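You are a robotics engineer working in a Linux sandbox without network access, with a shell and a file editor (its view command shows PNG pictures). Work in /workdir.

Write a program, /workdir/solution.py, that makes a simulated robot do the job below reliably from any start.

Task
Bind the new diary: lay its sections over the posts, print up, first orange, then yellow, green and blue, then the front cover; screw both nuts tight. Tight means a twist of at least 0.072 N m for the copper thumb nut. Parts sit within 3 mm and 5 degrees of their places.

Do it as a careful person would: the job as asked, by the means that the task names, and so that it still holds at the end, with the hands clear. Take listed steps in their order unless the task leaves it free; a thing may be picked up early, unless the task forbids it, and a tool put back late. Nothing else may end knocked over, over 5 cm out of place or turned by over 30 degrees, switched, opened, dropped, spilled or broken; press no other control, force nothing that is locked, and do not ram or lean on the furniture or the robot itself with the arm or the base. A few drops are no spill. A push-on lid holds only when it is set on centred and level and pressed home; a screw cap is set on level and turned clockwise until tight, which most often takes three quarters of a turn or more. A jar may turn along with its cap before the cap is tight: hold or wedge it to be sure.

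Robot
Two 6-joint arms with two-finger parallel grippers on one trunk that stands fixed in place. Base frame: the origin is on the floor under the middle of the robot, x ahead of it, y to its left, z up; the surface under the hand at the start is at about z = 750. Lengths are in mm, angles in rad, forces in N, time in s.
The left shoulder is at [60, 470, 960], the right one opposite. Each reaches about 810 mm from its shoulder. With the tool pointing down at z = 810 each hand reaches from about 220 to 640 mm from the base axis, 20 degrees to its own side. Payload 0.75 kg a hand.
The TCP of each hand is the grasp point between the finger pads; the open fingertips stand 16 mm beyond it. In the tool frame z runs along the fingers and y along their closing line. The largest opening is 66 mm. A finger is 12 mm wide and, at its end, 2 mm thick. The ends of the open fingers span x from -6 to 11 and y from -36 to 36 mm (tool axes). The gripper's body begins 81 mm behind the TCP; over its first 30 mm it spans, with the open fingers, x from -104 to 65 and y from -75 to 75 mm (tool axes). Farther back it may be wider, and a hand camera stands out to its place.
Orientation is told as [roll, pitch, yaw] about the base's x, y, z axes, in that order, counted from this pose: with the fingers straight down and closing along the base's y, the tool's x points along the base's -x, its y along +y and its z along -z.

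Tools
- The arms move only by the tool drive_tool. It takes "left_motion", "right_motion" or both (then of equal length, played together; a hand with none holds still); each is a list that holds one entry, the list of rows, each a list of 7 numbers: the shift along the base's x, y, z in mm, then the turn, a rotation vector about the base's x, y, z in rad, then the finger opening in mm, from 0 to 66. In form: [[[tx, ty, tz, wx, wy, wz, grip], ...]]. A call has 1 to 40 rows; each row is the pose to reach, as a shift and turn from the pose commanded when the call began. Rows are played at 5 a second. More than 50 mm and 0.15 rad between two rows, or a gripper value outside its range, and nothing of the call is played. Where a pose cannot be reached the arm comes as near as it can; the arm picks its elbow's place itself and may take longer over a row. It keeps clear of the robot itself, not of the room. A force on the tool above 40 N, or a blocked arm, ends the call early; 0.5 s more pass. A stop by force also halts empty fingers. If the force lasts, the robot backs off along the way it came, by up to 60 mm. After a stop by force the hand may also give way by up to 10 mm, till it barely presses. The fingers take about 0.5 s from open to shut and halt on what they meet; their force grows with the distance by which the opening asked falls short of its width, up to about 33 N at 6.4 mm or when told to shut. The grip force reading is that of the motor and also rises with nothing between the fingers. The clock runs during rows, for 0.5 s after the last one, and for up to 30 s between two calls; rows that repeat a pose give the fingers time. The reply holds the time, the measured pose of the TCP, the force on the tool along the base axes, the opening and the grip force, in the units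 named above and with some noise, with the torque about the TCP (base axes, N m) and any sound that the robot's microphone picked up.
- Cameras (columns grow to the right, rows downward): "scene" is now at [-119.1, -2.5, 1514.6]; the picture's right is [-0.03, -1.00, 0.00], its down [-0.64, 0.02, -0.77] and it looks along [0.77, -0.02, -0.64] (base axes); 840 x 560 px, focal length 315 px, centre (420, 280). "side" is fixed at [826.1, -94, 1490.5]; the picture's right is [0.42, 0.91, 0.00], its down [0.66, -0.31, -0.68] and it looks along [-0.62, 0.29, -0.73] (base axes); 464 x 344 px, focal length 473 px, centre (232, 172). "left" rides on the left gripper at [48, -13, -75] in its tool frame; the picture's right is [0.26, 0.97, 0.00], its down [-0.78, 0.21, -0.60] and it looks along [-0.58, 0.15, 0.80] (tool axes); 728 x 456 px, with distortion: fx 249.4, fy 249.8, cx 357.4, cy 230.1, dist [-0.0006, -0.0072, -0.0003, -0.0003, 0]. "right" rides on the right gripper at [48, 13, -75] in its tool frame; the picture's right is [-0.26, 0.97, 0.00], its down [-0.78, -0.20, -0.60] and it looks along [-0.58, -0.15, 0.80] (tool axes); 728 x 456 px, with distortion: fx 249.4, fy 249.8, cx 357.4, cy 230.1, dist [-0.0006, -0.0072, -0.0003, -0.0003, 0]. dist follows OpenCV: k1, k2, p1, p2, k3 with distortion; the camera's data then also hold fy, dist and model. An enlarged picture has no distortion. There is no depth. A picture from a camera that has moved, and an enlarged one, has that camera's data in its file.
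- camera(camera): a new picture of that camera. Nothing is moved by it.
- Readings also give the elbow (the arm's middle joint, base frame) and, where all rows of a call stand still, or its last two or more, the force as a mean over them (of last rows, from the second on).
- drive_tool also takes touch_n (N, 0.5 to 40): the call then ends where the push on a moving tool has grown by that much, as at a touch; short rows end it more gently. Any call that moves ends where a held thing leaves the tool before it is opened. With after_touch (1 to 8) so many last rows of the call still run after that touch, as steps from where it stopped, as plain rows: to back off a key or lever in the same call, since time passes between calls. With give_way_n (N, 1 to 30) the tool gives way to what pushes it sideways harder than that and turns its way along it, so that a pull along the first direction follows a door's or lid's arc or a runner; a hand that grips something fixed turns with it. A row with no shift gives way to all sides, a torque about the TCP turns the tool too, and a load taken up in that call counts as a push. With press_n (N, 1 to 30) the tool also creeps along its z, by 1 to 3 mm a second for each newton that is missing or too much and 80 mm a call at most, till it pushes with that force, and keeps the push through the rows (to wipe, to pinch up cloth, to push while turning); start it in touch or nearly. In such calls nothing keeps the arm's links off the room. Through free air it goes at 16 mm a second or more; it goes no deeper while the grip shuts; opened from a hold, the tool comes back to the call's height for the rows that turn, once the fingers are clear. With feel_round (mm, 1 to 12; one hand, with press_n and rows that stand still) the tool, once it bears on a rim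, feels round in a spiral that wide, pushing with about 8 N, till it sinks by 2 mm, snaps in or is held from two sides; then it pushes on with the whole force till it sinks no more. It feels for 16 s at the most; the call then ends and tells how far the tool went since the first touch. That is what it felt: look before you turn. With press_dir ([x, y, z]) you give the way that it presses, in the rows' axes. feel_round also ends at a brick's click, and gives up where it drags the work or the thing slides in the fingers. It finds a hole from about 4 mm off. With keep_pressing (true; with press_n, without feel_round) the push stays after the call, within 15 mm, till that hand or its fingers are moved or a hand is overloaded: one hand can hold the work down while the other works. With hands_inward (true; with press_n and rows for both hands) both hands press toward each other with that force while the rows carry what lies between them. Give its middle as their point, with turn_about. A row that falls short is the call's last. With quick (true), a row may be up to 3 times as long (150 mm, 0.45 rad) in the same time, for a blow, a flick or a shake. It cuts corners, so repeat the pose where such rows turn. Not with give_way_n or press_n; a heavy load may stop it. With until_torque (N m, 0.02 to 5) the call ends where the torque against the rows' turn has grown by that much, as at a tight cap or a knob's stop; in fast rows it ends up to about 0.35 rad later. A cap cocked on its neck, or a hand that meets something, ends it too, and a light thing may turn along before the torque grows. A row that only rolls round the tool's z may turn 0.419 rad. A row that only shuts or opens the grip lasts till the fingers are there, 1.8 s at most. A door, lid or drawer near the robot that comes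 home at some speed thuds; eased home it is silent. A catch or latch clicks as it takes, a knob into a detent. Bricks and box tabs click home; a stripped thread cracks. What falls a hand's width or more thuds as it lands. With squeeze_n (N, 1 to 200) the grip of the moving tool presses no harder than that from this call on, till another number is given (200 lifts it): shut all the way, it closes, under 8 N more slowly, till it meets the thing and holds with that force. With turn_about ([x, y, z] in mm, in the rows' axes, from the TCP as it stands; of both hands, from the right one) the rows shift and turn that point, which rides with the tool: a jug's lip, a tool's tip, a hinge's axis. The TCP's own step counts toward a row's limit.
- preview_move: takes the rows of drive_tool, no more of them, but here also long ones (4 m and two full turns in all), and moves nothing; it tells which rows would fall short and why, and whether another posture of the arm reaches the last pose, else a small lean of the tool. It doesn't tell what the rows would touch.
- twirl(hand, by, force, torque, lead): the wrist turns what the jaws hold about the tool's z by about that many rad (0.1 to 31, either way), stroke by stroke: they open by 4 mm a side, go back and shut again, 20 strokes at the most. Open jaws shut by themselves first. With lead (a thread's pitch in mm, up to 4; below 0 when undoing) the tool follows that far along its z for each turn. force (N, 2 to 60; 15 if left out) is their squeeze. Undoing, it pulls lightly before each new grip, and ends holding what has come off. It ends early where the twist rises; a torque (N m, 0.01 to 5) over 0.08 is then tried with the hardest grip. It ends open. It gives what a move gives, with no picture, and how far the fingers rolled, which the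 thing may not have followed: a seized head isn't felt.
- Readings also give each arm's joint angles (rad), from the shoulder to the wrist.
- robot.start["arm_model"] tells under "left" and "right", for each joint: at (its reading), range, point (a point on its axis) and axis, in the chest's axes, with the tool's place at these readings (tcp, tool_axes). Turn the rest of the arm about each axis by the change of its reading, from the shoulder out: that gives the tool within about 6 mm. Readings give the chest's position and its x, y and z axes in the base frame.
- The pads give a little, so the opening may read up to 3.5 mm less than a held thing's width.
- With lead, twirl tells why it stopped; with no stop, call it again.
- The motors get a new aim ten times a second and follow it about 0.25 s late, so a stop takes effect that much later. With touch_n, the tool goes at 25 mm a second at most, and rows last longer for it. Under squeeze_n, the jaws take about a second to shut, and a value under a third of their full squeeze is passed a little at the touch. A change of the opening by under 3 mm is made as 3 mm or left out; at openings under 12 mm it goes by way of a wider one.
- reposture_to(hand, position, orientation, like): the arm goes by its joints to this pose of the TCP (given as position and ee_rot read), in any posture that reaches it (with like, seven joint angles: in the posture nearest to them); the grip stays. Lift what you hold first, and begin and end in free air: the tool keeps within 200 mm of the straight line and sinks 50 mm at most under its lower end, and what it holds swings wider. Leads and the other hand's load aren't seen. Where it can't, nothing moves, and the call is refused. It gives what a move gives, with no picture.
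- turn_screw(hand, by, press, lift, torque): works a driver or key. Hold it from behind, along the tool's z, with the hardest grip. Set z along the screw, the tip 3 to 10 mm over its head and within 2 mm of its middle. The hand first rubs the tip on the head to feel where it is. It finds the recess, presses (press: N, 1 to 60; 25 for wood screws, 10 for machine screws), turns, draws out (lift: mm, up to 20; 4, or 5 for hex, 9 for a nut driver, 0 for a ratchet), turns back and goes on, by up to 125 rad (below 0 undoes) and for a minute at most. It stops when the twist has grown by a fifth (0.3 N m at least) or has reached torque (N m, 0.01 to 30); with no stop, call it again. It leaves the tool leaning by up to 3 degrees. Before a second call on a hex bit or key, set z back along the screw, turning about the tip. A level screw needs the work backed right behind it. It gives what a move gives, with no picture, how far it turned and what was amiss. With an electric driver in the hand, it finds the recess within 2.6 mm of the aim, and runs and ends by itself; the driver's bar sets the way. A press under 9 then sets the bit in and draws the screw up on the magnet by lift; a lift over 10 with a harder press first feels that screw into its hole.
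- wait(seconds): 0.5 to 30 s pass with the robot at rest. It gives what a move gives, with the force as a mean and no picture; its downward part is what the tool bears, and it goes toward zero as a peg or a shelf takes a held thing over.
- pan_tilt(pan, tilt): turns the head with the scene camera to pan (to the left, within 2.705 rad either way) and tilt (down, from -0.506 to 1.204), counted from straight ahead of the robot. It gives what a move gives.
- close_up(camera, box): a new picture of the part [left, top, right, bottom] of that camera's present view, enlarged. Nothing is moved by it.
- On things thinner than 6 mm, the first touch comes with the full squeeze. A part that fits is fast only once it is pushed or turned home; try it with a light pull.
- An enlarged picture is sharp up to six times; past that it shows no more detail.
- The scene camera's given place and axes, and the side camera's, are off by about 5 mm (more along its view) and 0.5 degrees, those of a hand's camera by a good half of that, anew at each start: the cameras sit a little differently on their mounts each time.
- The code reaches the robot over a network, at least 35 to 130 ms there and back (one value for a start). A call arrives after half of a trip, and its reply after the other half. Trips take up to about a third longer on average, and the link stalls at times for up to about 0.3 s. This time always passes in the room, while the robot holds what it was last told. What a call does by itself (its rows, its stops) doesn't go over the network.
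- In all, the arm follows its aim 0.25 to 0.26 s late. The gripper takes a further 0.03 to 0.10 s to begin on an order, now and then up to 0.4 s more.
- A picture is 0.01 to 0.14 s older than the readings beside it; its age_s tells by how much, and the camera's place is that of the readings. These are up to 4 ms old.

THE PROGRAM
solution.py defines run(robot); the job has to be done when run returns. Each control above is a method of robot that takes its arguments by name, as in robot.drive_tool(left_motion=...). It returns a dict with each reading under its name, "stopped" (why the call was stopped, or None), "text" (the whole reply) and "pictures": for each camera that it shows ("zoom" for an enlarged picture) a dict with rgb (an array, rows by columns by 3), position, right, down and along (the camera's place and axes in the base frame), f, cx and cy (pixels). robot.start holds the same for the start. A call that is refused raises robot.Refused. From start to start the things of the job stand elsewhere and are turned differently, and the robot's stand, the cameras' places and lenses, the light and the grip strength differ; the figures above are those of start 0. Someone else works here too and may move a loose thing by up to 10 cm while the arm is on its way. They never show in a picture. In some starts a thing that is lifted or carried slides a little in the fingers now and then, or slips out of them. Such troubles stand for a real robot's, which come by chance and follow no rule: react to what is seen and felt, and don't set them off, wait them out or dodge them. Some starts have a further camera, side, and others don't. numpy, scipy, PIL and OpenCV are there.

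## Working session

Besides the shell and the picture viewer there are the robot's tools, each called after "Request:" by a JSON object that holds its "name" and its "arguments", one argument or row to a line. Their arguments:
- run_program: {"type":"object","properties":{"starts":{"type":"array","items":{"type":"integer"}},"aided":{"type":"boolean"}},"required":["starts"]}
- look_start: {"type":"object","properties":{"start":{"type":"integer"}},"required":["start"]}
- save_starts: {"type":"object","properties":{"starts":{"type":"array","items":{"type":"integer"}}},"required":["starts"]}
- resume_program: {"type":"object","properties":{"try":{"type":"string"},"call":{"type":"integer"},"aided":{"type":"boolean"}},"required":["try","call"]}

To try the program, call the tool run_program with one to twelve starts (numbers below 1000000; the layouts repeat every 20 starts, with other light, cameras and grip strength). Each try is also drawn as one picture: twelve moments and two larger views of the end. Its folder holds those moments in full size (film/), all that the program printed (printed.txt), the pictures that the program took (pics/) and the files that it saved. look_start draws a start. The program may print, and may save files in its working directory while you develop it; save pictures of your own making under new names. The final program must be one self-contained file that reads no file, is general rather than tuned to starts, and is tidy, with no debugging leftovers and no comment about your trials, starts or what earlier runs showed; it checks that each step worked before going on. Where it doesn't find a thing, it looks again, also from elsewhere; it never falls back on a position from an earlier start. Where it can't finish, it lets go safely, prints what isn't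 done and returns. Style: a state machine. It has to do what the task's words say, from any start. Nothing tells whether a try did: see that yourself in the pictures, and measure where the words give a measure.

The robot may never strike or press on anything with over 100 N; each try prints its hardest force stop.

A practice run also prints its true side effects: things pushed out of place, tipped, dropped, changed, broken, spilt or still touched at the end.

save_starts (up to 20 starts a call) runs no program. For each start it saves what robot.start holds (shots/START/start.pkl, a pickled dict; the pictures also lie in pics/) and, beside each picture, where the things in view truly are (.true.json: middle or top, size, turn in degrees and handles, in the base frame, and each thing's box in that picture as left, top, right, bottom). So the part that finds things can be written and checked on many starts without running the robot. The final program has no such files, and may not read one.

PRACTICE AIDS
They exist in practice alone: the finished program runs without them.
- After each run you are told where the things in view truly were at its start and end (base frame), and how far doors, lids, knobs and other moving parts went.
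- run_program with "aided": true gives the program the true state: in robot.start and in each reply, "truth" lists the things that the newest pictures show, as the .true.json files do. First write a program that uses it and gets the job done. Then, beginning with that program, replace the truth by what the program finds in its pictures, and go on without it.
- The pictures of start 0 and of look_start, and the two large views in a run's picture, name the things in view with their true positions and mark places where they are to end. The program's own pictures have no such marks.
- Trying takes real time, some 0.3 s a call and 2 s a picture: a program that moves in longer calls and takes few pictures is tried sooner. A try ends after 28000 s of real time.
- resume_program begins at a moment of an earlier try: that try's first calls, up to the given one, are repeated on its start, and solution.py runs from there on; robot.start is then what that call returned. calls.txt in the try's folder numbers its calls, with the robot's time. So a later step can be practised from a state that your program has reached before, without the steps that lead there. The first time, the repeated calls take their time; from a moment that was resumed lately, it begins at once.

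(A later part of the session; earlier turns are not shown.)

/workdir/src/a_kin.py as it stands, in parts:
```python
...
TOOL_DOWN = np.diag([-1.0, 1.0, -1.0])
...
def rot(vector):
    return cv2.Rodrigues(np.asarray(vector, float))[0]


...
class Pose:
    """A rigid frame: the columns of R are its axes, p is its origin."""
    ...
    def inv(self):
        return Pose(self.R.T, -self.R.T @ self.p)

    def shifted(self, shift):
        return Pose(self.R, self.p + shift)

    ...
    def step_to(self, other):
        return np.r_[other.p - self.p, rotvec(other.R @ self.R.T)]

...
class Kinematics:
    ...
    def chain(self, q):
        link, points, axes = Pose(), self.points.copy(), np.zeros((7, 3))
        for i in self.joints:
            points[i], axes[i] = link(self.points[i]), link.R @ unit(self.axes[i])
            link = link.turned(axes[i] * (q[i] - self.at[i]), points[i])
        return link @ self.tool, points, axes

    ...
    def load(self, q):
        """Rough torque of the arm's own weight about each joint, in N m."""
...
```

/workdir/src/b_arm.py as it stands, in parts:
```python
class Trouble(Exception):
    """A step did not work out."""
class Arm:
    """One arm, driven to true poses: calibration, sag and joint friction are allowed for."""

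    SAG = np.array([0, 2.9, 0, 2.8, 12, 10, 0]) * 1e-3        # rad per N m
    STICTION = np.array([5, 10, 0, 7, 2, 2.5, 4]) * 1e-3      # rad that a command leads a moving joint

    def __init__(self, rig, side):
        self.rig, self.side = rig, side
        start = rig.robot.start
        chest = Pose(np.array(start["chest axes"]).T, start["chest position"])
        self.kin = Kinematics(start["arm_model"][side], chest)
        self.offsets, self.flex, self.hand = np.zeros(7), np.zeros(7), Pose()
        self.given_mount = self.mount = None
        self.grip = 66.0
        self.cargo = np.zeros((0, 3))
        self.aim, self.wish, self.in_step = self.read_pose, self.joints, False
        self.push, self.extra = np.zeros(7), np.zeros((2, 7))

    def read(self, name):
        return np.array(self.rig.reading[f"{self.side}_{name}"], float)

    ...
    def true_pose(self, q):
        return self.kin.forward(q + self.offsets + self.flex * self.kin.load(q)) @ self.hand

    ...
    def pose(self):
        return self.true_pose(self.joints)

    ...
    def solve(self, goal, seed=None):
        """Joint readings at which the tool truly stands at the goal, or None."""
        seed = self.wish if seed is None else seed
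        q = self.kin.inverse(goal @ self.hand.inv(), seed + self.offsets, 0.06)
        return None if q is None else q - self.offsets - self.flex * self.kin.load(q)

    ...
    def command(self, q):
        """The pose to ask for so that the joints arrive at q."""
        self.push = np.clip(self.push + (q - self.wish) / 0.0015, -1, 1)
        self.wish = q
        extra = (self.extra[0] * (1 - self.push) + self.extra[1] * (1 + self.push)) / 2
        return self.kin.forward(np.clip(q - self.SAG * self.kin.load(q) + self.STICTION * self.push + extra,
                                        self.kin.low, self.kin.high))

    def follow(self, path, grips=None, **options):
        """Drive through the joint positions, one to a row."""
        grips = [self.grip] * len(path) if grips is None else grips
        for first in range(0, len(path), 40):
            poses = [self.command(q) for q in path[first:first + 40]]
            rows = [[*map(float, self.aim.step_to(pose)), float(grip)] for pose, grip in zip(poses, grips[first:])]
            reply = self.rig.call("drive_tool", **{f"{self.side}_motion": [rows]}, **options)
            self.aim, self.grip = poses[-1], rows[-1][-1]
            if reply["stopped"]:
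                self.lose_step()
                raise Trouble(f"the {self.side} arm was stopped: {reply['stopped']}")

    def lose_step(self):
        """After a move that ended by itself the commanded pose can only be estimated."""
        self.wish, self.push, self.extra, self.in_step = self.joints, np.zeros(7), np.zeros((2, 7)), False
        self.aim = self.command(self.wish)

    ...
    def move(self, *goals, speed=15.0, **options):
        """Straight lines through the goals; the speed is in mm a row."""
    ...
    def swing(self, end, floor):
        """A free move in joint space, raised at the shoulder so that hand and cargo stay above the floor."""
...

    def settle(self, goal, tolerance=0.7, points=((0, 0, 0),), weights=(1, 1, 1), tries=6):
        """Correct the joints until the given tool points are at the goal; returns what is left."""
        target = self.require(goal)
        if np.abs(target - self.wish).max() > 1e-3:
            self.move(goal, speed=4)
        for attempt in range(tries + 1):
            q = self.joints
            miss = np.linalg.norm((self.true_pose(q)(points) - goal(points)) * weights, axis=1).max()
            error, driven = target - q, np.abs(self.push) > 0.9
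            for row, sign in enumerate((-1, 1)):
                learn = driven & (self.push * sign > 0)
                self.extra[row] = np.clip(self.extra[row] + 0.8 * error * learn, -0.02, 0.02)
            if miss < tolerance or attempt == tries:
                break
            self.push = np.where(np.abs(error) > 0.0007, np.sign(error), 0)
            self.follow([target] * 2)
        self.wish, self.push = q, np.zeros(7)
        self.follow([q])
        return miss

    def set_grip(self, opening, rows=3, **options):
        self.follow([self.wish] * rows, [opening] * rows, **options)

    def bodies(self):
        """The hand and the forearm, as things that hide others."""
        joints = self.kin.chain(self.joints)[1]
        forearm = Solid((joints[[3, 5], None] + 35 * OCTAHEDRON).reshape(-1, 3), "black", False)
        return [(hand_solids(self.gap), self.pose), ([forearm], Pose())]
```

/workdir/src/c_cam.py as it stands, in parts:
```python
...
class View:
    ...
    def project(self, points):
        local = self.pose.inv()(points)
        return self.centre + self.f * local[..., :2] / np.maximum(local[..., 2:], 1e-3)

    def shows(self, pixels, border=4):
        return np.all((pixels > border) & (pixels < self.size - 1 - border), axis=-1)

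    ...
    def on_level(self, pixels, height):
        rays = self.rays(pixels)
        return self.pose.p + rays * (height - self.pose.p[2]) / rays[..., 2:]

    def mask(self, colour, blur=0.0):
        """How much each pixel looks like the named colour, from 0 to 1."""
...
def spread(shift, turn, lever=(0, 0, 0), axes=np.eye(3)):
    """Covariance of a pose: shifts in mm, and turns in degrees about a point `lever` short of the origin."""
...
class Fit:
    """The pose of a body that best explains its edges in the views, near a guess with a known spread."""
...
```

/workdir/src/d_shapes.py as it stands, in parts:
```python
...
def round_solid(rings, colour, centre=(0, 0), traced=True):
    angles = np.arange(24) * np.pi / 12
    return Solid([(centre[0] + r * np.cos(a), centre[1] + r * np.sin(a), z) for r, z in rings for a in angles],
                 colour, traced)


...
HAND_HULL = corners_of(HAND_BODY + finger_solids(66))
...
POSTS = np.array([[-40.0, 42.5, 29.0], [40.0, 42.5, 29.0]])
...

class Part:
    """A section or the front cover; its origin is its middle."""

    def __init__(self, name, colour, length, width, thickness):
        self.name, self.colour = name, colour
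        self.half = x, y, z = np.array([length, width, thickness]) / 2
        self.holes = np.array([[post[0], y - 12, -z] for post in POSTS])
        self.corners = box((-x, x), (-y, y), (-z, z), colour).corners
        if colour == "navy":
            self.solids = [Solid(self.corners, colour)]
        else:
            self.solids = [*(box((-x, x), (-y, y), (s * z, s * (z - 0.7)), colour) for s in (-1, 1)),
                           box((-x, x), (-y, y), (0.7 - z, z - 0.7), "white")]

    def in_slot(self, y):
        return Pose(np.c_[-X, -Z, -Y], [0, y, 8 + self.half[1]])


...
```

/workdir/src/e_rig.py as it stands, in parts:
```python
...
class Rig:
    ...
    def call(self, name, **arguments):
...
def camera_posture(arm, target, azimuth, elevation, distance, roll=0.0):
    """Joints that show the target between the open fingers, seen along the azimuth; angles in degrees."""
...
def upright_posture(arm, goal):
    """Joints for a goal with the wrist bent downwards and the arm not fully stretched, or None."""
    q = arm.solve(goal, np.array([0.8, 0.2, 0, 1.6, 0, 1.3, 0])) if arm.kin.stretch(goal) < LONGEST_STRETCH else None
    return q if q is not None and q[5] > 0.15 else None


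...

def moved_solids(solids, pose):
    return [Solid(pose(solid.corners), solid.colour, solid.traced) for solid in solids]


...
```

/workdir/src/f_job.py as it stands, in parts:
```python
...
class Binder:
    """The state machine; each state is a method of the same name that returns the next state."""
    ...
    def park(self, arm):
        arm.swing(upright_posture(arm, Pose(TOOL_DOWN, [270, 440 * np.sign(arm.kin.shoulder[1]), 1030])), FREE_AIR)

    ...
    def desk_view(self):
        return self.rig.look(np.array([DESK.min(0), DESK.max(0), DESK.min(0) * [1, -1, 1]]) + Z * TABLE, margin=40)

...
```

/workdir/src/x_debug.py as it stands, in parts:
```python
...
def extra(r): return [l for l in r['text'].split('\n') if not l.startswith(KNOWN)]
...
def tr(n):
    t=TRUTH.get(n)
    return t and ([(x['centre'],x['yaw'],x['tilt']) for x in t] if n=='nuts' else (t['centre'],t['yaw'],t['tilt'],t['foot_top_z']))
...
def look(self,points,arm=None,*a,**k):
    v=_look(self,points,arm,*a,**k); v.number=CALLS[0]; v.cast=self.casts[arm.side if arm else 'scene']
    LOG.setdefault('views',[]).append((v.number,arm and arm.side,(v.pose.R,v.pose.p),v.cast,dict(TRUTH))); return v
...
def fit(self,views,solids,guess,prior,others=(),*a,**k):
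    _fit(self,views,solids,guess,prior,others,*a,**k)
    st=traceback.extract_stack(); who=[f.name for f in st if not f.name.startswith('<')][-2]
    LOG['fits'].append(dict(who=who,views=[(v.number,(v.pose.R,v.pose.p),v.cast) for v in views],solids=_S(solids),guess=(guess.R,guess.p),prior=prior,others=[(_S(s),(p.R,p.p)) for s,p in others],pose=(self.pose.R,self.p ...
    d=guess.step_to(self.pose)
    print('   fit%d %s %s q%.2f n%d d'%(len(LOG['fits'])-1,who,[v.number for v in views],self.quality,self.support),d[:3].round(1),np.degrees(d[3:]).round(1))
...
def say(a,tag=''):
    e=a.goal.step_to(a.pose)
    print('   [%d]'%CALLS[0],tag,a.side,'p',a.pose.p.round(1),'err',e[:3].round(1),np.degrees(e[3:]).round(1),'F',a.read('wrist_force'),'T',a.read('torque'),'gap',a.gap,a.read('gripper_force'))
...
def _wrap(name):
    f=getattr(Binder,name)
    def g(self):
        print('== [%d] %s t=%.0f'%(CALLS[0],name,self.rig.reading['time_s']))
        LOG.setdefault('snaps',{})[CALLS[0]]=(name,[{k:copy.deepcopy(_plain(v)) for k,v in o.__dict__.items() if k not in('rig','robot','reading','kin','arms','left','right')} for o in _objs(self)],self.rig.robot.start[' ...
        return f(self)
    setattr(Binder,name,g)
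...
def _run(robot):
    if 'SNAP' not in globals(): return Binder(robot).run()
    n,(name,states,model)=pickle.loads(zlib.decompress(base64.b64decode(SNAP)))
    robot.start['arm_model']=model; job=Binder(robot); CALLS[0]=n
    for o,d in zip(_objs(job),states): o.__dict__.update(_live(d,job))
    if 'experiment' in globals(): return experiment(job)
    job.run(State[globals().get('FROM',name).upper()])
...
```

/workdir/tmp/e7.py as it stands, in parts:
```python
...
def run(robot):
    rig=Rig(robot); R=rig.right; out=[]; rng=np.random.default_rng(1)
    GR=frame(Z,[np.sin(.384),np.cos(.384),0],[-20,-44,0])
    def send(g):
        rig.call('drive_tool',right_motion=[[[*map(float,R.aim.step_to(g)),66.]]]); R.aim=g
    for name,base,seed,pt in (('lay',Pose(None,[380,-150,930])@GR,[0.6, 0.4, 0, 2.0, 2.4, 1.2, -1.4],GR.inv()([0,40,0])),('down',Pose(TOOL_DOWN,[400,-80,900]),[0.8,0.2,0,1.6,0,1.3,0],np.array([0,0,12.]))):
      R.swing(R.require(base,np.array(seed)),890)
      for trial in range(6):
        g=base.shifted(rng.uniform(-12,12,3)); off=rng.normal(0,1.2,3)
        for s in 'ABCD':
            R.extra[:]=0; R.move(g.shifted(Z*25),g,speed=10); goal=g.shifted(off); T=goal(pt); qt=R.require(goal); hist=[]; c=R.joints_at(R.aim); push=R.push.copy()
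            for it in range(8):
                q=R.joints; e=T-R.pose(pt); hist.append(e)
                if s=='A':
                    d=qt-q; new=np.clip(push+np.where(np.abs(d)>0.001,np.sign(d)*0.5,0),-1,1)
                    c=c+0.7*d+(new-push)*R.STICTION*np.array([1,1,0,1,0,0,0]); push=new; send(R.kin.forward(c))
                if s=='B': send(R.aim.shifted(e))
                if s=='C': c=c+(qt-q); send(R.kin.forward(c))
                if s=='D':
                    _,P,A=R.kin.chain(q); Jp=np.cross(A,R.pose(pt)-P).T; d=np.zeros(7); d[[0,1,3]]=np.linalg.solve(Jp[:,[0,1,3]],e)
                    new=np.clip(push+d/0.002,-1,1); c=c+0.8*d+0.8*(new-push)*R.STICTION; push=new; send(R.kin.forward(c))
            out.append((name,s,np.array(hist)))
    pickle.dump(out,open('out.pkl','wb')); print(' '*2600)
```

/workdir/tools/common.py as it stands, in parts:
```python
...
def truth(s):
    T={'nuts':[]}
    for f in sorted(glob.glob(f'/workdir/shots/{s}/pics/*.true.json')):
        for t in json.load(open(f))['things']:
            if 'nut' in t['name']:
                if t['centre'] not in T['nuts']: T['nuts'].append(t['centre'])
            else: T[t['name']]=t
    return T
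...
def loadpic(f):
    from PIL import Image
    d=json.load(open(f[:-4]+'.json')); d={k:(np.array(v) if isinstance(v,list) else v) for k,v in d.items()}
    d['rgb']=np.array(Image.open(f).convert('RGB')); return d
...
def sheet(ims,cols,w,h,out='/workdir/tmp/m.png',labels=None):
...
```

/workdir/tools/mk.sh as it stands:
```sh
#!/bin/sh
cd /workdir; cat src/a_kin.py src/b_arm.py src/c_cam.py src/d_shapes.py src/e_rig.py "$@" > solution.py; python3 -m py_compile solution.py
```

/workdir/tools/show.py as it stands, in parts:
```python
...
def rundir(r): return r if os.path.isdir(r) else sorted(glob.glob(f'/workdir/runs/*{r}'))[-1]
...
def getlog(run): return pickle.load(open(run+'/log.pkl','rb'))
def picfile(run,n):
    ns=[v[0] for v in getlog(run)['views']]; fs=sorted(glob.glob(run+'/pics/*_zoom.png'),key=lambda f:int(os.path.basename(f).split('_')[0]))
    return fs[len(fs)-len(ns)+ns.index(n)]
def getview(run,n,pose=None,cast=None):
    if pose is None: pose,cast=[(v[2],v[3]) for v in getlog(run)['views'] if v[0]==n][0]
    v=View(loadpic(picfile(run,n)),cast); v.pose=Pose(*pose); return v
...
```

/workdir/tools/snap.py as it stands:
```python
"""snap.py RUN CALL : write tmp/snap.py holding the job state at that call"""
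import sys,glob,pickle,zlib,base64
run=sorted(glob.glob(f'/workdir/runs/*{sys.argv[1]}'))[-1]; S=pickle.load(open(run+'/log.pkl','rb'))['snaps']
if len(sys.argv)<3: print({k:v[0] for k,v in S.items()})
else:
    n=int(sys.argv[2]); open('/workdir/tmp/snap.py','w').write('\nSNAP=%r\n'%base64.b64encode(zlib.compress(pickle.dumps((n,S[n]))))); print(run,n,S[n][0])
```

```bash
cd /workdir; cat > tmp/a7.py <<'E'
import pickle,glob,sys,numpy as np
np.set_printoptions(precision=2,suppress=True,linewidth=170)
for f in sorted(glob.glob(f'runs/{sys.argv[1]}_*/out.pkl')):
    D=pickle.load(open(f,'rb')); print(f)
    for n in('lay','down'):
        for s in sorted({b for _,b,_ in D}):
            H=np.array([h for a,b,h in D if a==n and b==s]); print(n,s,'xy',np.sqrt((H[:,:,:2]**2).sum(2).mean(0)),'z',np.sqrt((H[:,:,2]**2).mean(0)).round(1))
E
python3 tmp/a7.py 015
```

```text
runs/015_start11/out.pkl
lay A xy [2.12 2.13 1.19 1.03 1.76 1.47 1.54 0.91] z [1.3 1.1 1.1 1.1 1.7 2.4 1.7 1.8]
lay B xy [1.83 1.51 2.16 1.68 0.79 0.7  0.98 1.49] z [0.9 0.5 0.5 0.5 1.1 0.8 0.7 0.7]
lay C xy [2.18 1.85 1.51 1.29 1.84 1.42 0.99 0.73] z [0.9 1.2 1.5 1.9 1.7 1.1 1.3 0.6]
lay D xy [1.86 0.98 1.44 1.05 1.05 0.95 0.92 0.72] z [1.1 0.9 1.1 0.4 0.8 1.3 0.9 0.9]
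down A xy [1.38 1.85 1.44 0.97 1.69 1.73 1.57 1.26] z [2.5 1.7 1.6 1.3 2.  1.6 1.4 1.9]
down B xy [1.48 1.54 1.8  1.64 1.18 0.98 0.66 0.62] z [2.1 1.4 2.3 1.6 0.9 0.6 0.4 0.4]
down C xy [1.82 2.78 1.88 1.64 1.65 1.81 2.14 1.99] z [2.3 4.1 2.7 2.1 3.5 3.2 2.8 1.9]
down D xy [1.72 1.3  1.14 1.04 1.2  1.3  0.92 1.05] z [2.1 1.1 1.3 1.4 1.8 1.8 1.6 1.7]
runs/015_start2/out.pkl
lay A xy [1.45 1.39 1.42 0.68 1.38 1.3  2.   1.31] z [1.3 1.5 1.2 1.2 1.  1.6 1.2 0.9]
lay B xy [2.52 2.4  1.48 1.26 1.07 0.87 1.16 1.02] z [1.6 1.3 1.  1.2 1.5 0.5 0.7 0.9]
lay C xy [1.67 2.04 1.67 1.55 1.41 1.68 2.56 1.46] z [1.7 2.1 2.5 2.  2.5 2.7 2.1 1.1]
lay D xy [1.85 0.84 1.18 1.03 0.88 1.66 0.56 1.73] z [2.1 1.4 1.3 0.8 1.5 0.5 0.8 1. ]
down A xy [2.29 1.61 1.4  1.5  1.59 1.22 1.5  1.78] z [1.4 1.5 1.9 2.8 0.6 1.2 1.5 2.4]
down B xy [2.62 2.17 2.17 1.66 1.79 1.54 1.16 1.98] z [1.2 3.5 2.9 2.8 2.7 2.4 2.9 2.6]
down C xy [2.14 1.55 2.04 1.86 1.55 1.02 1.61 1.47] z [1.2 2.9 3.6 3.2 1.7 1.7 1.8 1.6]
down D xy [2.07 1.21 0.74 0.87 0.57 0.75 0.77 1.11] z [1.4 0.7 1.  1.1 1.1 1.3 1.2 0.9]
```

```bash
cd /workdir && python3 - <<'E'
s=open('tmp/e7.py').read()
s=s.replace('''        rig.call('drive_tool',right_motion=[[[*map(float,R.aim.step_to(g)),66.]]]); R.aim=g''','''        gs={'D':[g],'E':[g@Pose(rot(Z*0.02)),g],'F':[g]*5,'G':[g.shifted(Z*2),g]}[s]
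        rig.call('drive_tool',right_motion=[[[*map(float,R.aim.step_to(x)),66.] for x in gs]]); R.aim=g''').replace("in 'ABCD'","in 'DEFG'").replace("if s=='D':","if s in 'DEFG':").replace("range(6)","range(8)")
open('tmp/e7.py','w').write(s)
E
tools/mk.sh tmp/e7.py
```

```text
(no output)
```

Request:
{"name": "run_program", "arguments": {
  "starts": [11],
  "aided": true
}}

```text
start 11: the program ran to its end; ended at 720 s after 579 calls; force stops 0; side effects: none; picture: runs/016_start11/film.png
truly, at the start (base frame, mm): orange diary section middle [312.0, 67.0, 810.0], turned -92.0 degrees; yellow diary section middle [316.0, 181.0, 810.0], turned -92.0 degrees; green diary section middle [311.0, 29.0, 810.0], turned -92.0 degrees; blue diary section middle [315.0, 143.0, 810.0], turned -92.0 degrees; front cover middle [314.0, 105.0, 812.0], turned 88.0 degrees; copper thumb nut middle [321.0, -34.0, 755.0], turned -41.0 degrees; copper thumb nut middle [250.0, -42.0, 755.0], turned 155.0 degrees; back cover middle [305.0, -147.0, 816.0], turned -90.0 degrees; binding cradle middle [305.0, -146.0, 776.0], turned -90.0 degrees; letter sorter middle [314.0, 105.0, 770.0], turned -92.0 degrees; swatch card middle [482.0, -75.0, 750.0], turned -79.0 degrees; january card middle [474.0, -205.0, 750.0], turned -98.0 degrees; rubber stamp middle [510.0, 40.0, 781.0], turned -59.0 degrees; ink pad lid middle [484.0, 150.0, 765.0], turned to -0.0 degrees (shut 0.0, open 175.0); ink pad middle [485.0, 150.0, 756.0], turned -90.0 degrees; red travel brush middle [277.0, 398.0, 811.0], turned -90.0 degrees
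truly, at the end (base frame, mm): orange diary section middle [312.0, 67.0, 810.0], turned -92.0 degrees; yellow diary section middle [316.0, 181.0, 810.0], turned -92.0 degrees; green diary section middle [311.0, 29.0, 810.0], turned -92.0 degrees; blue diary section middle [315.0, 143.0, 810.0], turned -92.0 degrees; front cover middle [314.0, 105.0, 812.0], turned 88.0 degrees; copper thumb nut middle [321.0, -34.0, 755.0], turned -41.0 degrees; copper thumb nut middle [250.0, -42.0, 755.0], turned 155.0 degrees; back cover middle [305.0, -147.0, 816.0], turned -90.0 degrees; binding cradle middle [305.0, -146.0, 776.0], turned -90.0 degrees; swatch card middle [482.0, -75.0, 750.0], turned -79.0 degrees; january card middle [474.0, -205.0, 750.0], turned -98.0 degrees; rubber stamp middle [510.0, 40.0, 781.0], turned -59.0 degrees; letter sorter middle [314.0, 105.0, 770.0], turned -92.0 degrees; paint tin lid middle [629.0, -60.0, 766.0], turned to -0.0 degrees (shut 0.0, open 115.0); paint tin middle [630.0, -60.0, 757.0], turned -90.0 degrees; ink pad lid middle [484.0, 150.0, 765.0], turned to -0.0 degrees (shut 0.0, open 175.0)
truly, parts that move: ink pad lid turns from 0 (shut) to 175 (open) degrees: -0 at the start, -0 to -0 on the way, -0 at the end; paint tin lid turns from 0 (shut) to 115 (open) degrees: -0 at the start, -0 to -0 on the way, -0 at the end; heat tool switch slides from 0 (shut) to 10 (open) mm: 0 at the start, 0 to 0 on the way, 0 at the end
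```

```bash
cd /workdir && python3 tmp/a7.py 016; python3 tools/snap.py 012_start2
```

```text
runs/016_start11/out.pkl
lay D xy [2.06 1.28 1.43 1.31 1.09 0.85 1.16 0.83] z [1.2 0.6 0.3 0.8 0.9 1.1 1.3 0.9]
lay E xy [2.17 0.78 1.36 1.25 0.87 0.76 0.92 0.87] z [0.9 0.7 0.9 0.8 1.1 1.  1.4 0.8]
lay F xy [1.8  1.85 1.7  0.95 1.18 0.75 0.68 1.1 ] z [0.8 0.7 0.8 0.4 1.  1.  0.8 1. ]
lay G xy [1.96 1.15 1.26 1.25 0.95 0.99 1.01 1.05] z [1.3 0.9 0.7 0.7 0.7 1.4 0.8 0.6]
down D xy [1.51 1.34 0.92 0.97 0.87 1.36 1.09 1.1 ] z [2.7 0.8 1.5 2.  1.2 1.4 1.5 1.4]
down E xy [1.62 1.18 0.96 1.32 1.26 1.16 1.37 1.15] z [2.5 1.8 1.4 1.1 2.1 1.9 1.2 1.3]
down F xy [1.46 0.96 1.24 1.27 0.91 0.92 1.11 1.09] z [2.7 1.  1.  0.8 1.6 2.1 1.8 1.6]
down G xy [1.45 1.13 1.34 1.78 1.38 0.97 0.97 1.07] z [2.4 0.9 1.1 1.5 2.1 1.2 1.2 1.2]
{0: 'survey', 9: 'calibrate', 51: 'fetch', 62: 'hand_over', 74: 'thread', 103: 'check_part', 107: 'fetch', 118: 'hand_over', 129: 'thread', 154: 'check_part', 158: 'fetch', 170: 'hand_over', 181: 'thread', 209: 'check_part', 213: 'fetch', 226: 'hand_over', 238: 'thread', 263: 'check_part', 267: 'fetch', 277: 'hand_over', 289: 'thread', 319: 'check_part'}
```

```bash
cd /workdir && python3 - <<'E'
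s=open('src/b_arm.py').read()
a=s.index("    def settle("); b=s.index("    def set_grip")
s=s[:a]+'''    def nudge(self, shift, point=(0, 0, 0)):
        """Shift a tool point a little with the three big joints alone, which answer most evenly."""
        q, big = self.joints, [0, 1, 3]
        _, centres, axes = self.kin.chain(q)
        change = np.zeros(7)
        change[big] = np.linalg.solve(np.cross(axes, self.pose(point) - centres)[big].T, shift)
        self.extra += self.wish - q - 0.2 * change
        self.wish = q
        self.follow([q + change])

    def settle(self, target, point=(0, 0, 0), tolerance=0.7, weights=(1, 1, 1), tries=10):
        """Nudge until the tool point is at the target; returns what is left."""
        for remaining in range(tries, -1, -1):
            error = target - self.pose(point)
            miss = np.linalg.norm(error * weights)
            if miss < tolerance * (1 if remaining > tries // 3 else 1.5) or not remaining:
                return miss
            self.nudge(error * min(1.0, 4 / np.linalg.norm(error)), point)

'''+s[b:]
s=s.replace("self.push, self.extra = np.zeros(7), np.zeros((2, 7))","self.push, self.extra = np.zeros(7), np.zeros(7)").replace("np.zeros(7), np.zeros((2, 7)), False","np.zeros(7), np.zeros(7), False")
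s=s.replace("        extra = (self.extra[0] * (1 - self.push) + self.extra[1] * (1 + self.push)) / 2\n","").replace("self.STICTION * self.push + extra,","self.STICTION * self.push + self.extra,")
s=s.replace("STICTION = np.array([5, 10, 0, 7, 2, 2.5, 4]) * 1e-3      #","STICTION = np.array([4, 8.5, 0, 5.5, 2, 2, 3.5]) * 1e-3   #").replace("/ 0.0015","/ 0.002")
s=s.replace('''                raise Trouble(f"the {self.side} arm was stopped: {reply['stopped']}")
''','''                raise Trouble(f"the {self.side} arm was stopped: {reply['stopped']}")
            if "out of reach" in reply["text"]:
                self.lose_step()
''')
open('src/b_arm.py','w').write(s)
E
python3 tools/snap.py 012_start2 319
cat > tmp/n1.py <<'E'

def experiment(job):
    rig,L,R=job.rig,job.left,job.right
    for a in rig.arms: a.extra=np.zeros(7)
    job.laid.append(Pose(None,Z*21.5)); job.park(L); R.grip=36; job.park(R)
    job.desk_view(); print(tr('nuts'),job.cradle.p)
    off=job.cradle.p-[405,-197,803]; n=np.array([371,-92,750])+off
    g=Pose(rot(Z*1.57)@TOOL_DOWN,n+Z*17.3)
    R.swing(upright_posture(R,g.shifted(Z*150)),890); rig.look(n,R,25)
    R.move(g.shifted(Z*25)); R.settle(g.p+Z*25); rig.look(n+Z*5,R,15); rig.look(n+Z*5,None,15)
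    R.move(g,speed=5); R.settle(g.p); rig.look(n+Z*5,R,15)
    R.set_grip(0); say(R); rig.look(n+Z*5,R,15)
    R.move(g.shifted(Z*150)); say(R); rig.look(R.pose([0,0,12]),R,15)
    p=job.cradle(POSTS[0]); g=Pose(TOOL_DOWN,p+Z*17.3)
    R.swing(upright_posture(R,g.shifted(Z*80)),890); R.move(g.shifted(Z*6)); R.settle(g.p+Z*6)
    L.swing(next(q for q in (camera_posture(L,p,-80,25,d) for d in range(220,500,20)) if q is not None and L.true_pose(q)(HAND_HULL)[:,2].min()>880),890)
    for a in (R,L,None): rig.look(p+Z*6,a,15)
    print(tr('nuts')); job.dummy()
def _d(self): pass
Binder.dummy=_d; _wrap('dummy')
E
tools/mk.sh src/f_job.py src/x_debug.py tmp/snap.py tmp/n1.py
```

```text
/workdir/runs/012_start2 319 check_part
```

Request:
{"name": "resume_program", "arguments": {
  "try": "012_start2",
  "call": 319,
  "aided": true
}}

```text
start 2: the program ran to its end; ended at 647 s after 39 calls; force stops 0; side effects: none; picture: runs/017_start2/film.png
truly, at the start (base frame, mm): orange diary section middle [391.0, 43.0, 810.0], turned -88.0 degrees; yellow diary section middle [388.0, 157.0, 810.0], turned -88.0 degrees; green diary section middle [392.0, 5.0, 810.0], turned -88.0 degrees; blue diary section middle [389.0, 119.0, 810.0], turned -88.0 degrees; front cover middle [390.0, 81.0, 812.0], turned 92.0 degrees; copper thumb nut middle [371.0, -92.0, 755.0], turned 29.0 degrees; copper thumb nut middle [328.0, -67.0, 755.0], turned -160.0 degrees; back cover middle [405.0, -197.0, 816.0], turned -90.0 degrees; binding cradle middle [405.0, -196.0, 776.0], turned -90.0 degrees; letter sorter middle [390.0, 81.0, 770.0], turned -88.0 degrees; red travel brush middle [377.0, 348.0, 811.0], turned -90.0 degrees; blue travel brush middle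 [433.0, 348.0, 811.0], turned -90.0 degrees; brush holder middle [405.0, 348.0, 753.0], turned -90.0 degrees; january card middle [574.0, -255.0, 750.0], turned -98.0 degrees; swatch card middle [582.0, -125.0, 750.0], turned -79.0 degrees; ink pad lid middle [584.0, 100.0, 765.0], turned to -0.0 degrees (shut 0.0, open 175.0)
truly, at the end (base frame, mm): orange diary section middle [405.0, -195.0, 805.0], turned -90.0 degrees; yellow diary section middle [405.0, -194.0, 810.0], turned -89.0 degrees; green diary section middle [406.0, -195.0, 815.0], turned -90.0 degrees; blue diary section middle [405.0, -195.0, 820.0], turned -90.0 degrees; front cover middle [404.0, -198.0, 825.0], turned -90.0 degrees; copper thumb nut middle [431.0, -67.0, 755.0], turned 22.0 degrees; copper thumb nut middle [328.0, -67.0, 755.0], turned -160.0 degrees; back cover middle [405.0, -197.0, 816.0], turned -90.0 degrees; binding cradle middle [405.0, -196.0, 776.0], turned -90.0 degrees; letter sorter middle [390.0, 82.0, 770.0], turned -89.0 degrees; swatch card middle [582.0, -125.0, 750.0], turned -79.0 degrees; january card middle [574.0, -255.0, 750.0], turned -98.0 degrees; rubber stamp middle [610.0, -10.0, 781.0], turned -59.0 degrees; ink pad lid middle [584.0, 100.0, 765.0], turned to -0.0 degrees (shut 0.0, open 175.0); ink pad middle [585.0, 100.0, 756.0], turned -90.0 degrees; pencil middle [555.0, -470.0, 754.0], turned -87.0 degrees
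truly, parts that move: ink pad lid turns from 0 (shut) to 175 (open) degrees: -0 at the start, -0 to -0 on the way, -0 at the end; paint tin lid turns from 0 (shut) to 115 (open) degrees: -0 at the start, -0 to -0 on the way, -0 at the end
```

```bash
cd /workdir && cut -c1-220 runs/017_start2/printed.txt; cat > tools/pics.py <<'E'
"""pics.py RUN [first [last]] : all enlarged views of a run"""
import sys; sys.path.insert(0,'/workdir/tools')
from show import *
run=rundir(sys.argv[1]); a=int(sys.argv[2]) if len(sys.argv)>2 else 0; b=int(sys.argv[3]) if len(sys.argv)>3 else 1e9
ns=[v[0] for v in getlog(run)['views'] if a<=v[0]<=b]; e=os.environ.get
sheet([loadpic(picfile(run,n))['rgb'] for n in ns],int(e('COLS',3)),int(e('W',420)),int(e('H',270)),labels=ns)
E
python3 tools/pics.py 017_start2
```

```text
[([371.0, -92.0, 755.0], 29.0, 0), ([328.0, -67.0, 755.0], -160.0, 0)] [ 400.47 -193.24  802.78]
   [332] settle right miss 0.96 calls 7
   [337] settle right miss 0.33 calls 2
   [339]  right p [366.  -88.4 767.1] err [-0.5 -0.1 -0. ] [-0.1 -0.   0.1] F [ 0.4 -0.3  1.3] T [0.04 0.05 0.03] gap 0.0 25.3
   [341]  right p [365.5 -88.7 910.3] err [-0.9 -0.4 -6.7] [-0.8  0.2  0.1] F [ 1.2  0.7 -3.9] T [0.1  0.03 0.06] gap 0.0 26.2
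   [354] settle right miss 0.34 calls 10
[([431.0, -67.0, 755.0], 22.0, 0), ([328.0, -67.0, 755.0], -160.0, 0)]
== [358] dummy t=646
                                                                                                                                                                                                                            
```

View /workdir/tmp/m.png

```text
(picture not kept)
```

```bash
cd /workdir && cat > tmp/v9.py <<'E'
import sys; sys.path.insert(0,'tools')
from show import *
ims=[];lab=[]
for r,s in (('017_start2',2),('012_start2',2),('012_start5',5),('012_start11',11),('011_start0',0)):
    run=rundir(r); log=getlog(run); T=truth(s); C=[v[1][0]['cradle'] for v in log['snaps'].values()][-1][2]
    off=C-[*T['back cover']['centre'][:2],803]; k=0
    for e in log['views'][::(1 if r[:3]=='017' else 3)]:
        v=getview(run,e[0])
        for n in T['nuts']:
            p=np.array(n)+off; u=v.project(p); w=int(v.f*20/v.pose.inv()(p)[2])
            if w>14 and v.shows(u,w) and k<10:
                x,y=u.astype(int)
                if 0.05<v.mask('copper')[y-w:y+w,x-w:x+w].mean()<0.3: ims.append(v.rgb[y-w:y+w,x-w:x+w]); lab.append(f'{s} {e[0]}'); k+=1
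sheet(ims,10,130,130,labels=lab)
E
python3 tmp/v9.py
```

```text
(no output)
```

View /workdir/tmp/m.png

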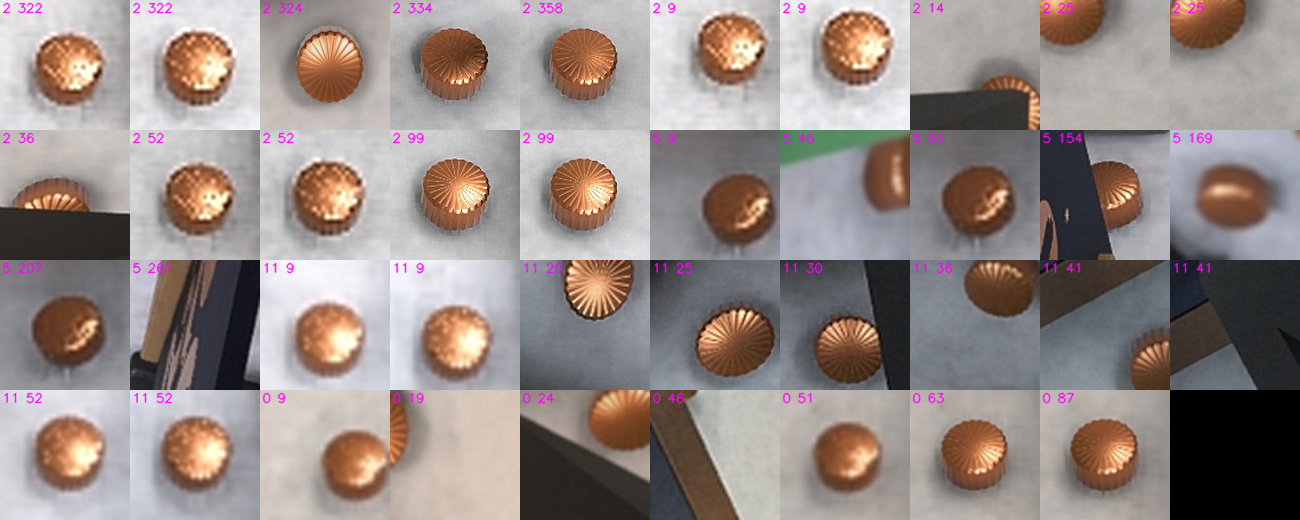

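```bash
cd /workdir && python3 - <<'E'
s=open('src/d_shapes.py').read()
s=s.replace('''

class Part:''','''
# A nut's origin is the middle of its underside.
NUT = [round_solid([(9.9, 0), (9.9, 8.8), (8.2, 10.3), (2, 11)], "copper")]


class Part:''')
open('src/d_shapes.py','w').write(s)
s=open('src/e_rig.py').read()
s=s.replace('''def moved_solids(''','''def nuts_in(view, level, others):
    """Fits of all nuts that lie at this height, the clearest first."""
    blobs = cv2.morphologyEx(np.uint8(view.mask("copper") > 0.5), cv2.MORPH_CLOSE, np.ones((5, 5), np.uint8))
    _, _, stats, _ = cv2.connectedComponentsWithStats(blobs)
    fits = []
    for left, top, width, height, area in stats[1:]:
        place = view.on_level([left + width / 2, top + height / 2], level + 6) - 6 * Z
        scale = view.f / view.pose.inv()(place)[2]
        if scale > 0 and 130 < area / scale ** 2 < 750 and max(width, height) / scale < 42:
            fits.append(Fit([view], NUT, Pose(None, place), spread([2, 2, 0.2], 0), others, spacing=2.5))
    return sorted((fit for fit in fits if fit.quality > 0.45), key=lambda fit: -fit.quality)


def moved_solids(''')
open('src/e_rig.py','w').write(s)
E
cat > tmp/n1.py <<'E'

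def experiment(job):
    rig,L,R=job.rig,job.left,job.right
    for a in rig.arms: a.extra=np.zeros(7)
    job.laid.append(Pose(None,Z*21.5)); job.park(L); R.grip=36; job.park(R)
    fs=nuts_in(job.desk_view(),job.table,[]); print([(f.pose.p,f.quality) for f in fs]); n=min(fs,key=lambda f:f.pose.p[0]).pose.p
    G=lambda n:Pose(rot(Z*1.57)@TOOL_DOWN,n+Z*17.3); g=G(n)
    R.swing(upright_posture(R,g.shifted(Z*150)),890)
    R.move(g.shifted(Z*20)); f=nuts_in(rig.look(n+Z*5,R,25),job.table,R.bodies())[0]; print(f.pose.p-n); n=f.pose.p; g=G(n)
    R.move(g,speed=5); R.settle(g.p); rig.look(n+Z*5,R,15)
    R.set_grip(0); say(R); held=R.pose.inv()@Pose(None,n); print(held.p)
    R.move(g.shifted(Z*150)); say(R)
    p=job.cradle(POSTS[0]); g=Pose(TOOL_DOWN,p+Z*17.3)
    R.swing(upright_posture(R,g.shifted(Z*80)),890); R.move(g.shifted(Z*4)); R.settle(g.p+Z*4)
    L.swing(next(q for q in (camera_posture(L,p,-80,25,d) for d in range(220,500,20)) if q is not None and L.true_pose(q)(HAND_HULL)[:,2].min()>880),890)
    for a in (R,L,None):
        f=Fit([rig.look(p+Z*6,a,15)],NUT,R.pose@held,spread(1.5,1),R.bodies(),3); print((R.pose.inv()@f.pose).p,f.pose.p-p)
    print(tr('nuts')); job.dummy()
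def _d(self): pass
Binder.dummy=_d; _wrap('dummy')
E
tools/mk.sh src/f_job.py src/x_debug.py tmp/snap.py tmp/n1.py
```

```text
(no output)
```

Request:
{"name": "resume_program", "arguments": {
  "try": "012_start2",
  "call": 319,
  "aided": true
}}

```text
start 2: the program crashed; ended at 611 s after 6 calls; force stops 0; side effects: none; picture: runs/018_start2/film.png
truly, at the start (base frame, mm): orange diary section middle [391.0, 43.0, 810.0], turned -88.0 degrees; yellow diary section middle [388.0, 157.0, 810.0], turned -88.0 degrees; green diary section middle [392.0, 5.0, 810.0], turned -88.0 degrees; blue diary section middle [389.0, 119.0, 810.0], turned -88.0 degrees; front cover middle [390.0, 81.0, 812.0], turned 92.0 degrees; copper thumb nut middle [371.0, -92.0, 755.0], turned 29.0 degrees; copper thumb nut middle [328.0, -67.0, 755.0], turned -160.0 degrees; back cover middle [405.0, -197.0, 816.0], turned -90.0 degrees; binding cradle middle [405.0, -196.0, 776.0], turned -90.0 degrees; letter sorter middle [390.0, 81.0, 770.0], turned -88.0 degrees; red travel brush middle [377.0, 348.0, 811.0], turned -90.0 degrees; blue travel brush middle [433.0, 348.0, 811.0], turned -90.0 degrees; brush holder middle [405.0, 348.0, 753.0], turned -90.0 degrees; january card middle [574.0, -255.0, 750.0], turned -98.0 degrees; swatch card middle [582.0, -125.0, 750.0], turned -79.0 degrees; ink pad lid middle [584.0, 100.0, 765.0], turned to -0.0 degrees (shut 0.0, open 175.0)
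truly, at the end (base frame, mm): orange diary section middle [405.0, -195.0, 805.0], turned -90.0 degrees; yellow diary section middle [405.0, -194.0, 810.0], turned -89.0 degrees; green diary section middle [406.0, -195.0, 815.0], turned -90.0 degrees; blue diary section middle [405.0, -195.0, 820.0], turned -90.0 degrees; front cover middle [404.0, -198.0, 825.0], turned -90.0 degrees; copper thumb nut middle [371.0, -92.0, 755.0], turned 29.0 degrees; copper thumb nut middle [388.0, -42.0, 755.0], turned -158.0 degrees; binding cradle middle [405.0, -196.0, 776.0], turned -90.0 degrees; back cover middle [405.0, -197.0, 816.0], turned -90.0 degrees; letter sorter middle [390.0, 82.0, 770.0], turned -89.0 degrees; swatch card middle [582.0, -125.0, 750.0], turned -79.0 degrees; red travel brush middle [377.0, 348.0, 811.0], turned -90.0 degrees; rubber stamp middle [610.0, -10.0, 781.0], turned -59.0 degrees; blue travel brush middle [433.0, 348.0, 811.0], turned -90.0 degrees; ink pad lid middle [584.0, 100.0, 765.0], turned to -0.0 degrees (shut 0.0, open 175.0); ink pad middle [585.0, 100.0, 756.0], turned -90.0 degrees
truly, parts that move: ink pad lid turns from 0 (shut) to 175 (open) degrees: -0 at the start, -0 to -0 on the way, -0 at the end
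                                                                                                                                                                                                                                                                                                                                                                                                                                                                                                                                                                                                                                                                                                                                                                                                                                                                                                                                                                                                                                                                                                                                                                                                                                                                                                                                                                                                                                                                                                                                                                                                                                                                                                                                                                                      
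Traceback (most recent call last):
  File "solution.py", line 1141, in run
    try: _run(robot)
         ~~~~^^^^^^^
  File "solution.py", line 1138, in _run
    if 'experiment' in globals(): return experiment(job)
                                         ~~~~~~~~~~^^^^^
  File "solution.py", line 1155, in experiment
    R.move(g.shifted(Z*20)); f=nuts_in(rig.look(n+Z*5,R,25),job.table,R.bodies())[0]; print(f.pose.p-n); n=f.pose.p; g=G(n)
                               ~~~~~~~~~~~~~~~~~~~~~~~~~~~~~~~~~~~~~~~~~~~~~~~~~~^^^
IndexError: list index out of range
```

```bash
cd /workdir; cut -c1-220 runs/018_start2/printed.txt; n=$(grep -c ' fit[0-9]' runs/018_start2/printed.txt); FULL=1 COLS=2 W=500 H=320 python3 tools/show.py 018_start2 $(seq $((n-4)) $((n-1)))
```

```text
   fit0 nuts_in [322] q0.36 n2 d [-0.2  0.3  0. ] [-0. -0.  0.]
   fit1 nuts_in [322] q0.14 n1 d [ 0. -0. -0.] [ 0. -0. -0.]
   fit2 nuts_in [322] q0.58 n8 d [-0.7  0.2 -0. ] [-0. -0. -0.]
   fit3 nuts_in [322] q0.25 n3 d [-0.1  0.2 -0. ] [-0. -0. -0.]
   fit4 nuts_in [322] q0.35 n4 d [-0.4  0.4 -0. ] [-0. -0.  0.]
   fit5 nuts_in [322] q1.00 n14 d [1.3 0.3 0. ] [-0.  0.  0.]
   fit6 nuts_in [322] q0.94 n16 d [1.  0.1 0. ] [0. 0. 0.]
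[(array([367.03, -88.33, 749.79]), np.float64(1.0)), (array([324.15, -62.59, 749.79]), np.float64(0.9411764705882353)), (array([534.04, 501.94, 749.78]), np.float64(0.5845047352574869))]
                                                                                                                                                                                                                            
Traceback (most recent call last):
  File "solution.py", line 1141, in run
    try: _run(robot)
         ~~~~^^^^^^^
  File "solution.py", line 1138, in _run
    if 'experiment' in globals(): return experiment(job)
                                         ~~~~~~~~~~^^^^^
  File "solution.py", line 1155, in experiment
    R.move(g.shifted(Z*20)); f=nuts_in(rig.look(n+Z*5,R,25),job.table,R.bodies())[0]; print(f.pose.p-n); n=f.pose.p; g=G(n)
                               ~~~~~~~~~~~~~~~~~~~~~~~~~~~~~~~~~~~~~~~~~~~~~~~~~~^^^
IndexError: list index out of range
```

View /workdir/tmp/m.png

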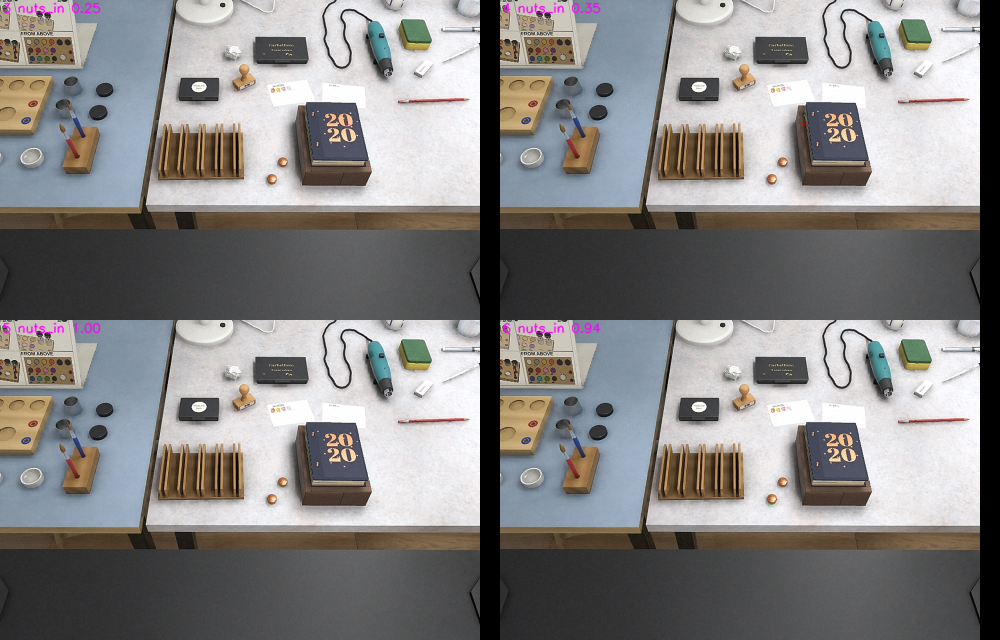

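```bash
cd /workdir && python3 - <<'E'
s=open('tmp/n1.py').read()
a=s.index("    fs=nuts_in"); b=s.index("    R.move(g,speed=5)")
s=s[:a]+'''    while True:
        fs=nuts_in(job.desk_view(),job.table,[]); n=fs[0].pose.p
        G=lambda n:Pose(rot(Z*1.57)@TOOL_DOWN,n+Z*17.3); g=G(n)
        R.swing(upright_posture(R,g.shifted(Z*150)),890)
        R.move(g.shifted(Z*20)); fs=nuts_in(rig.look(n+Z*5,R,25),job.table,R.bodies())
        if fs: break
        R.move(g.shifted(Z*150)); job.park(R)
    print(fs[0].pose.p-n); n=fs[0].pose.p; g=G(n)
'''+s[b:]
open('tmp/n1.py','w').write(s)
s=open('src/x_debug.py').read()
s=s.replace("    try: _run(robot)\n","    try: _run(robot)\n    except Exception: print('CRASH',traceback.format_exc()[-700:])\n")
open('src/x_debug.py','w').write(s)
E
tools/mk.sh src/f_job.py src/x_debug.py tmp/snap.py tmp/n1.py
```

```text
(no output)
```

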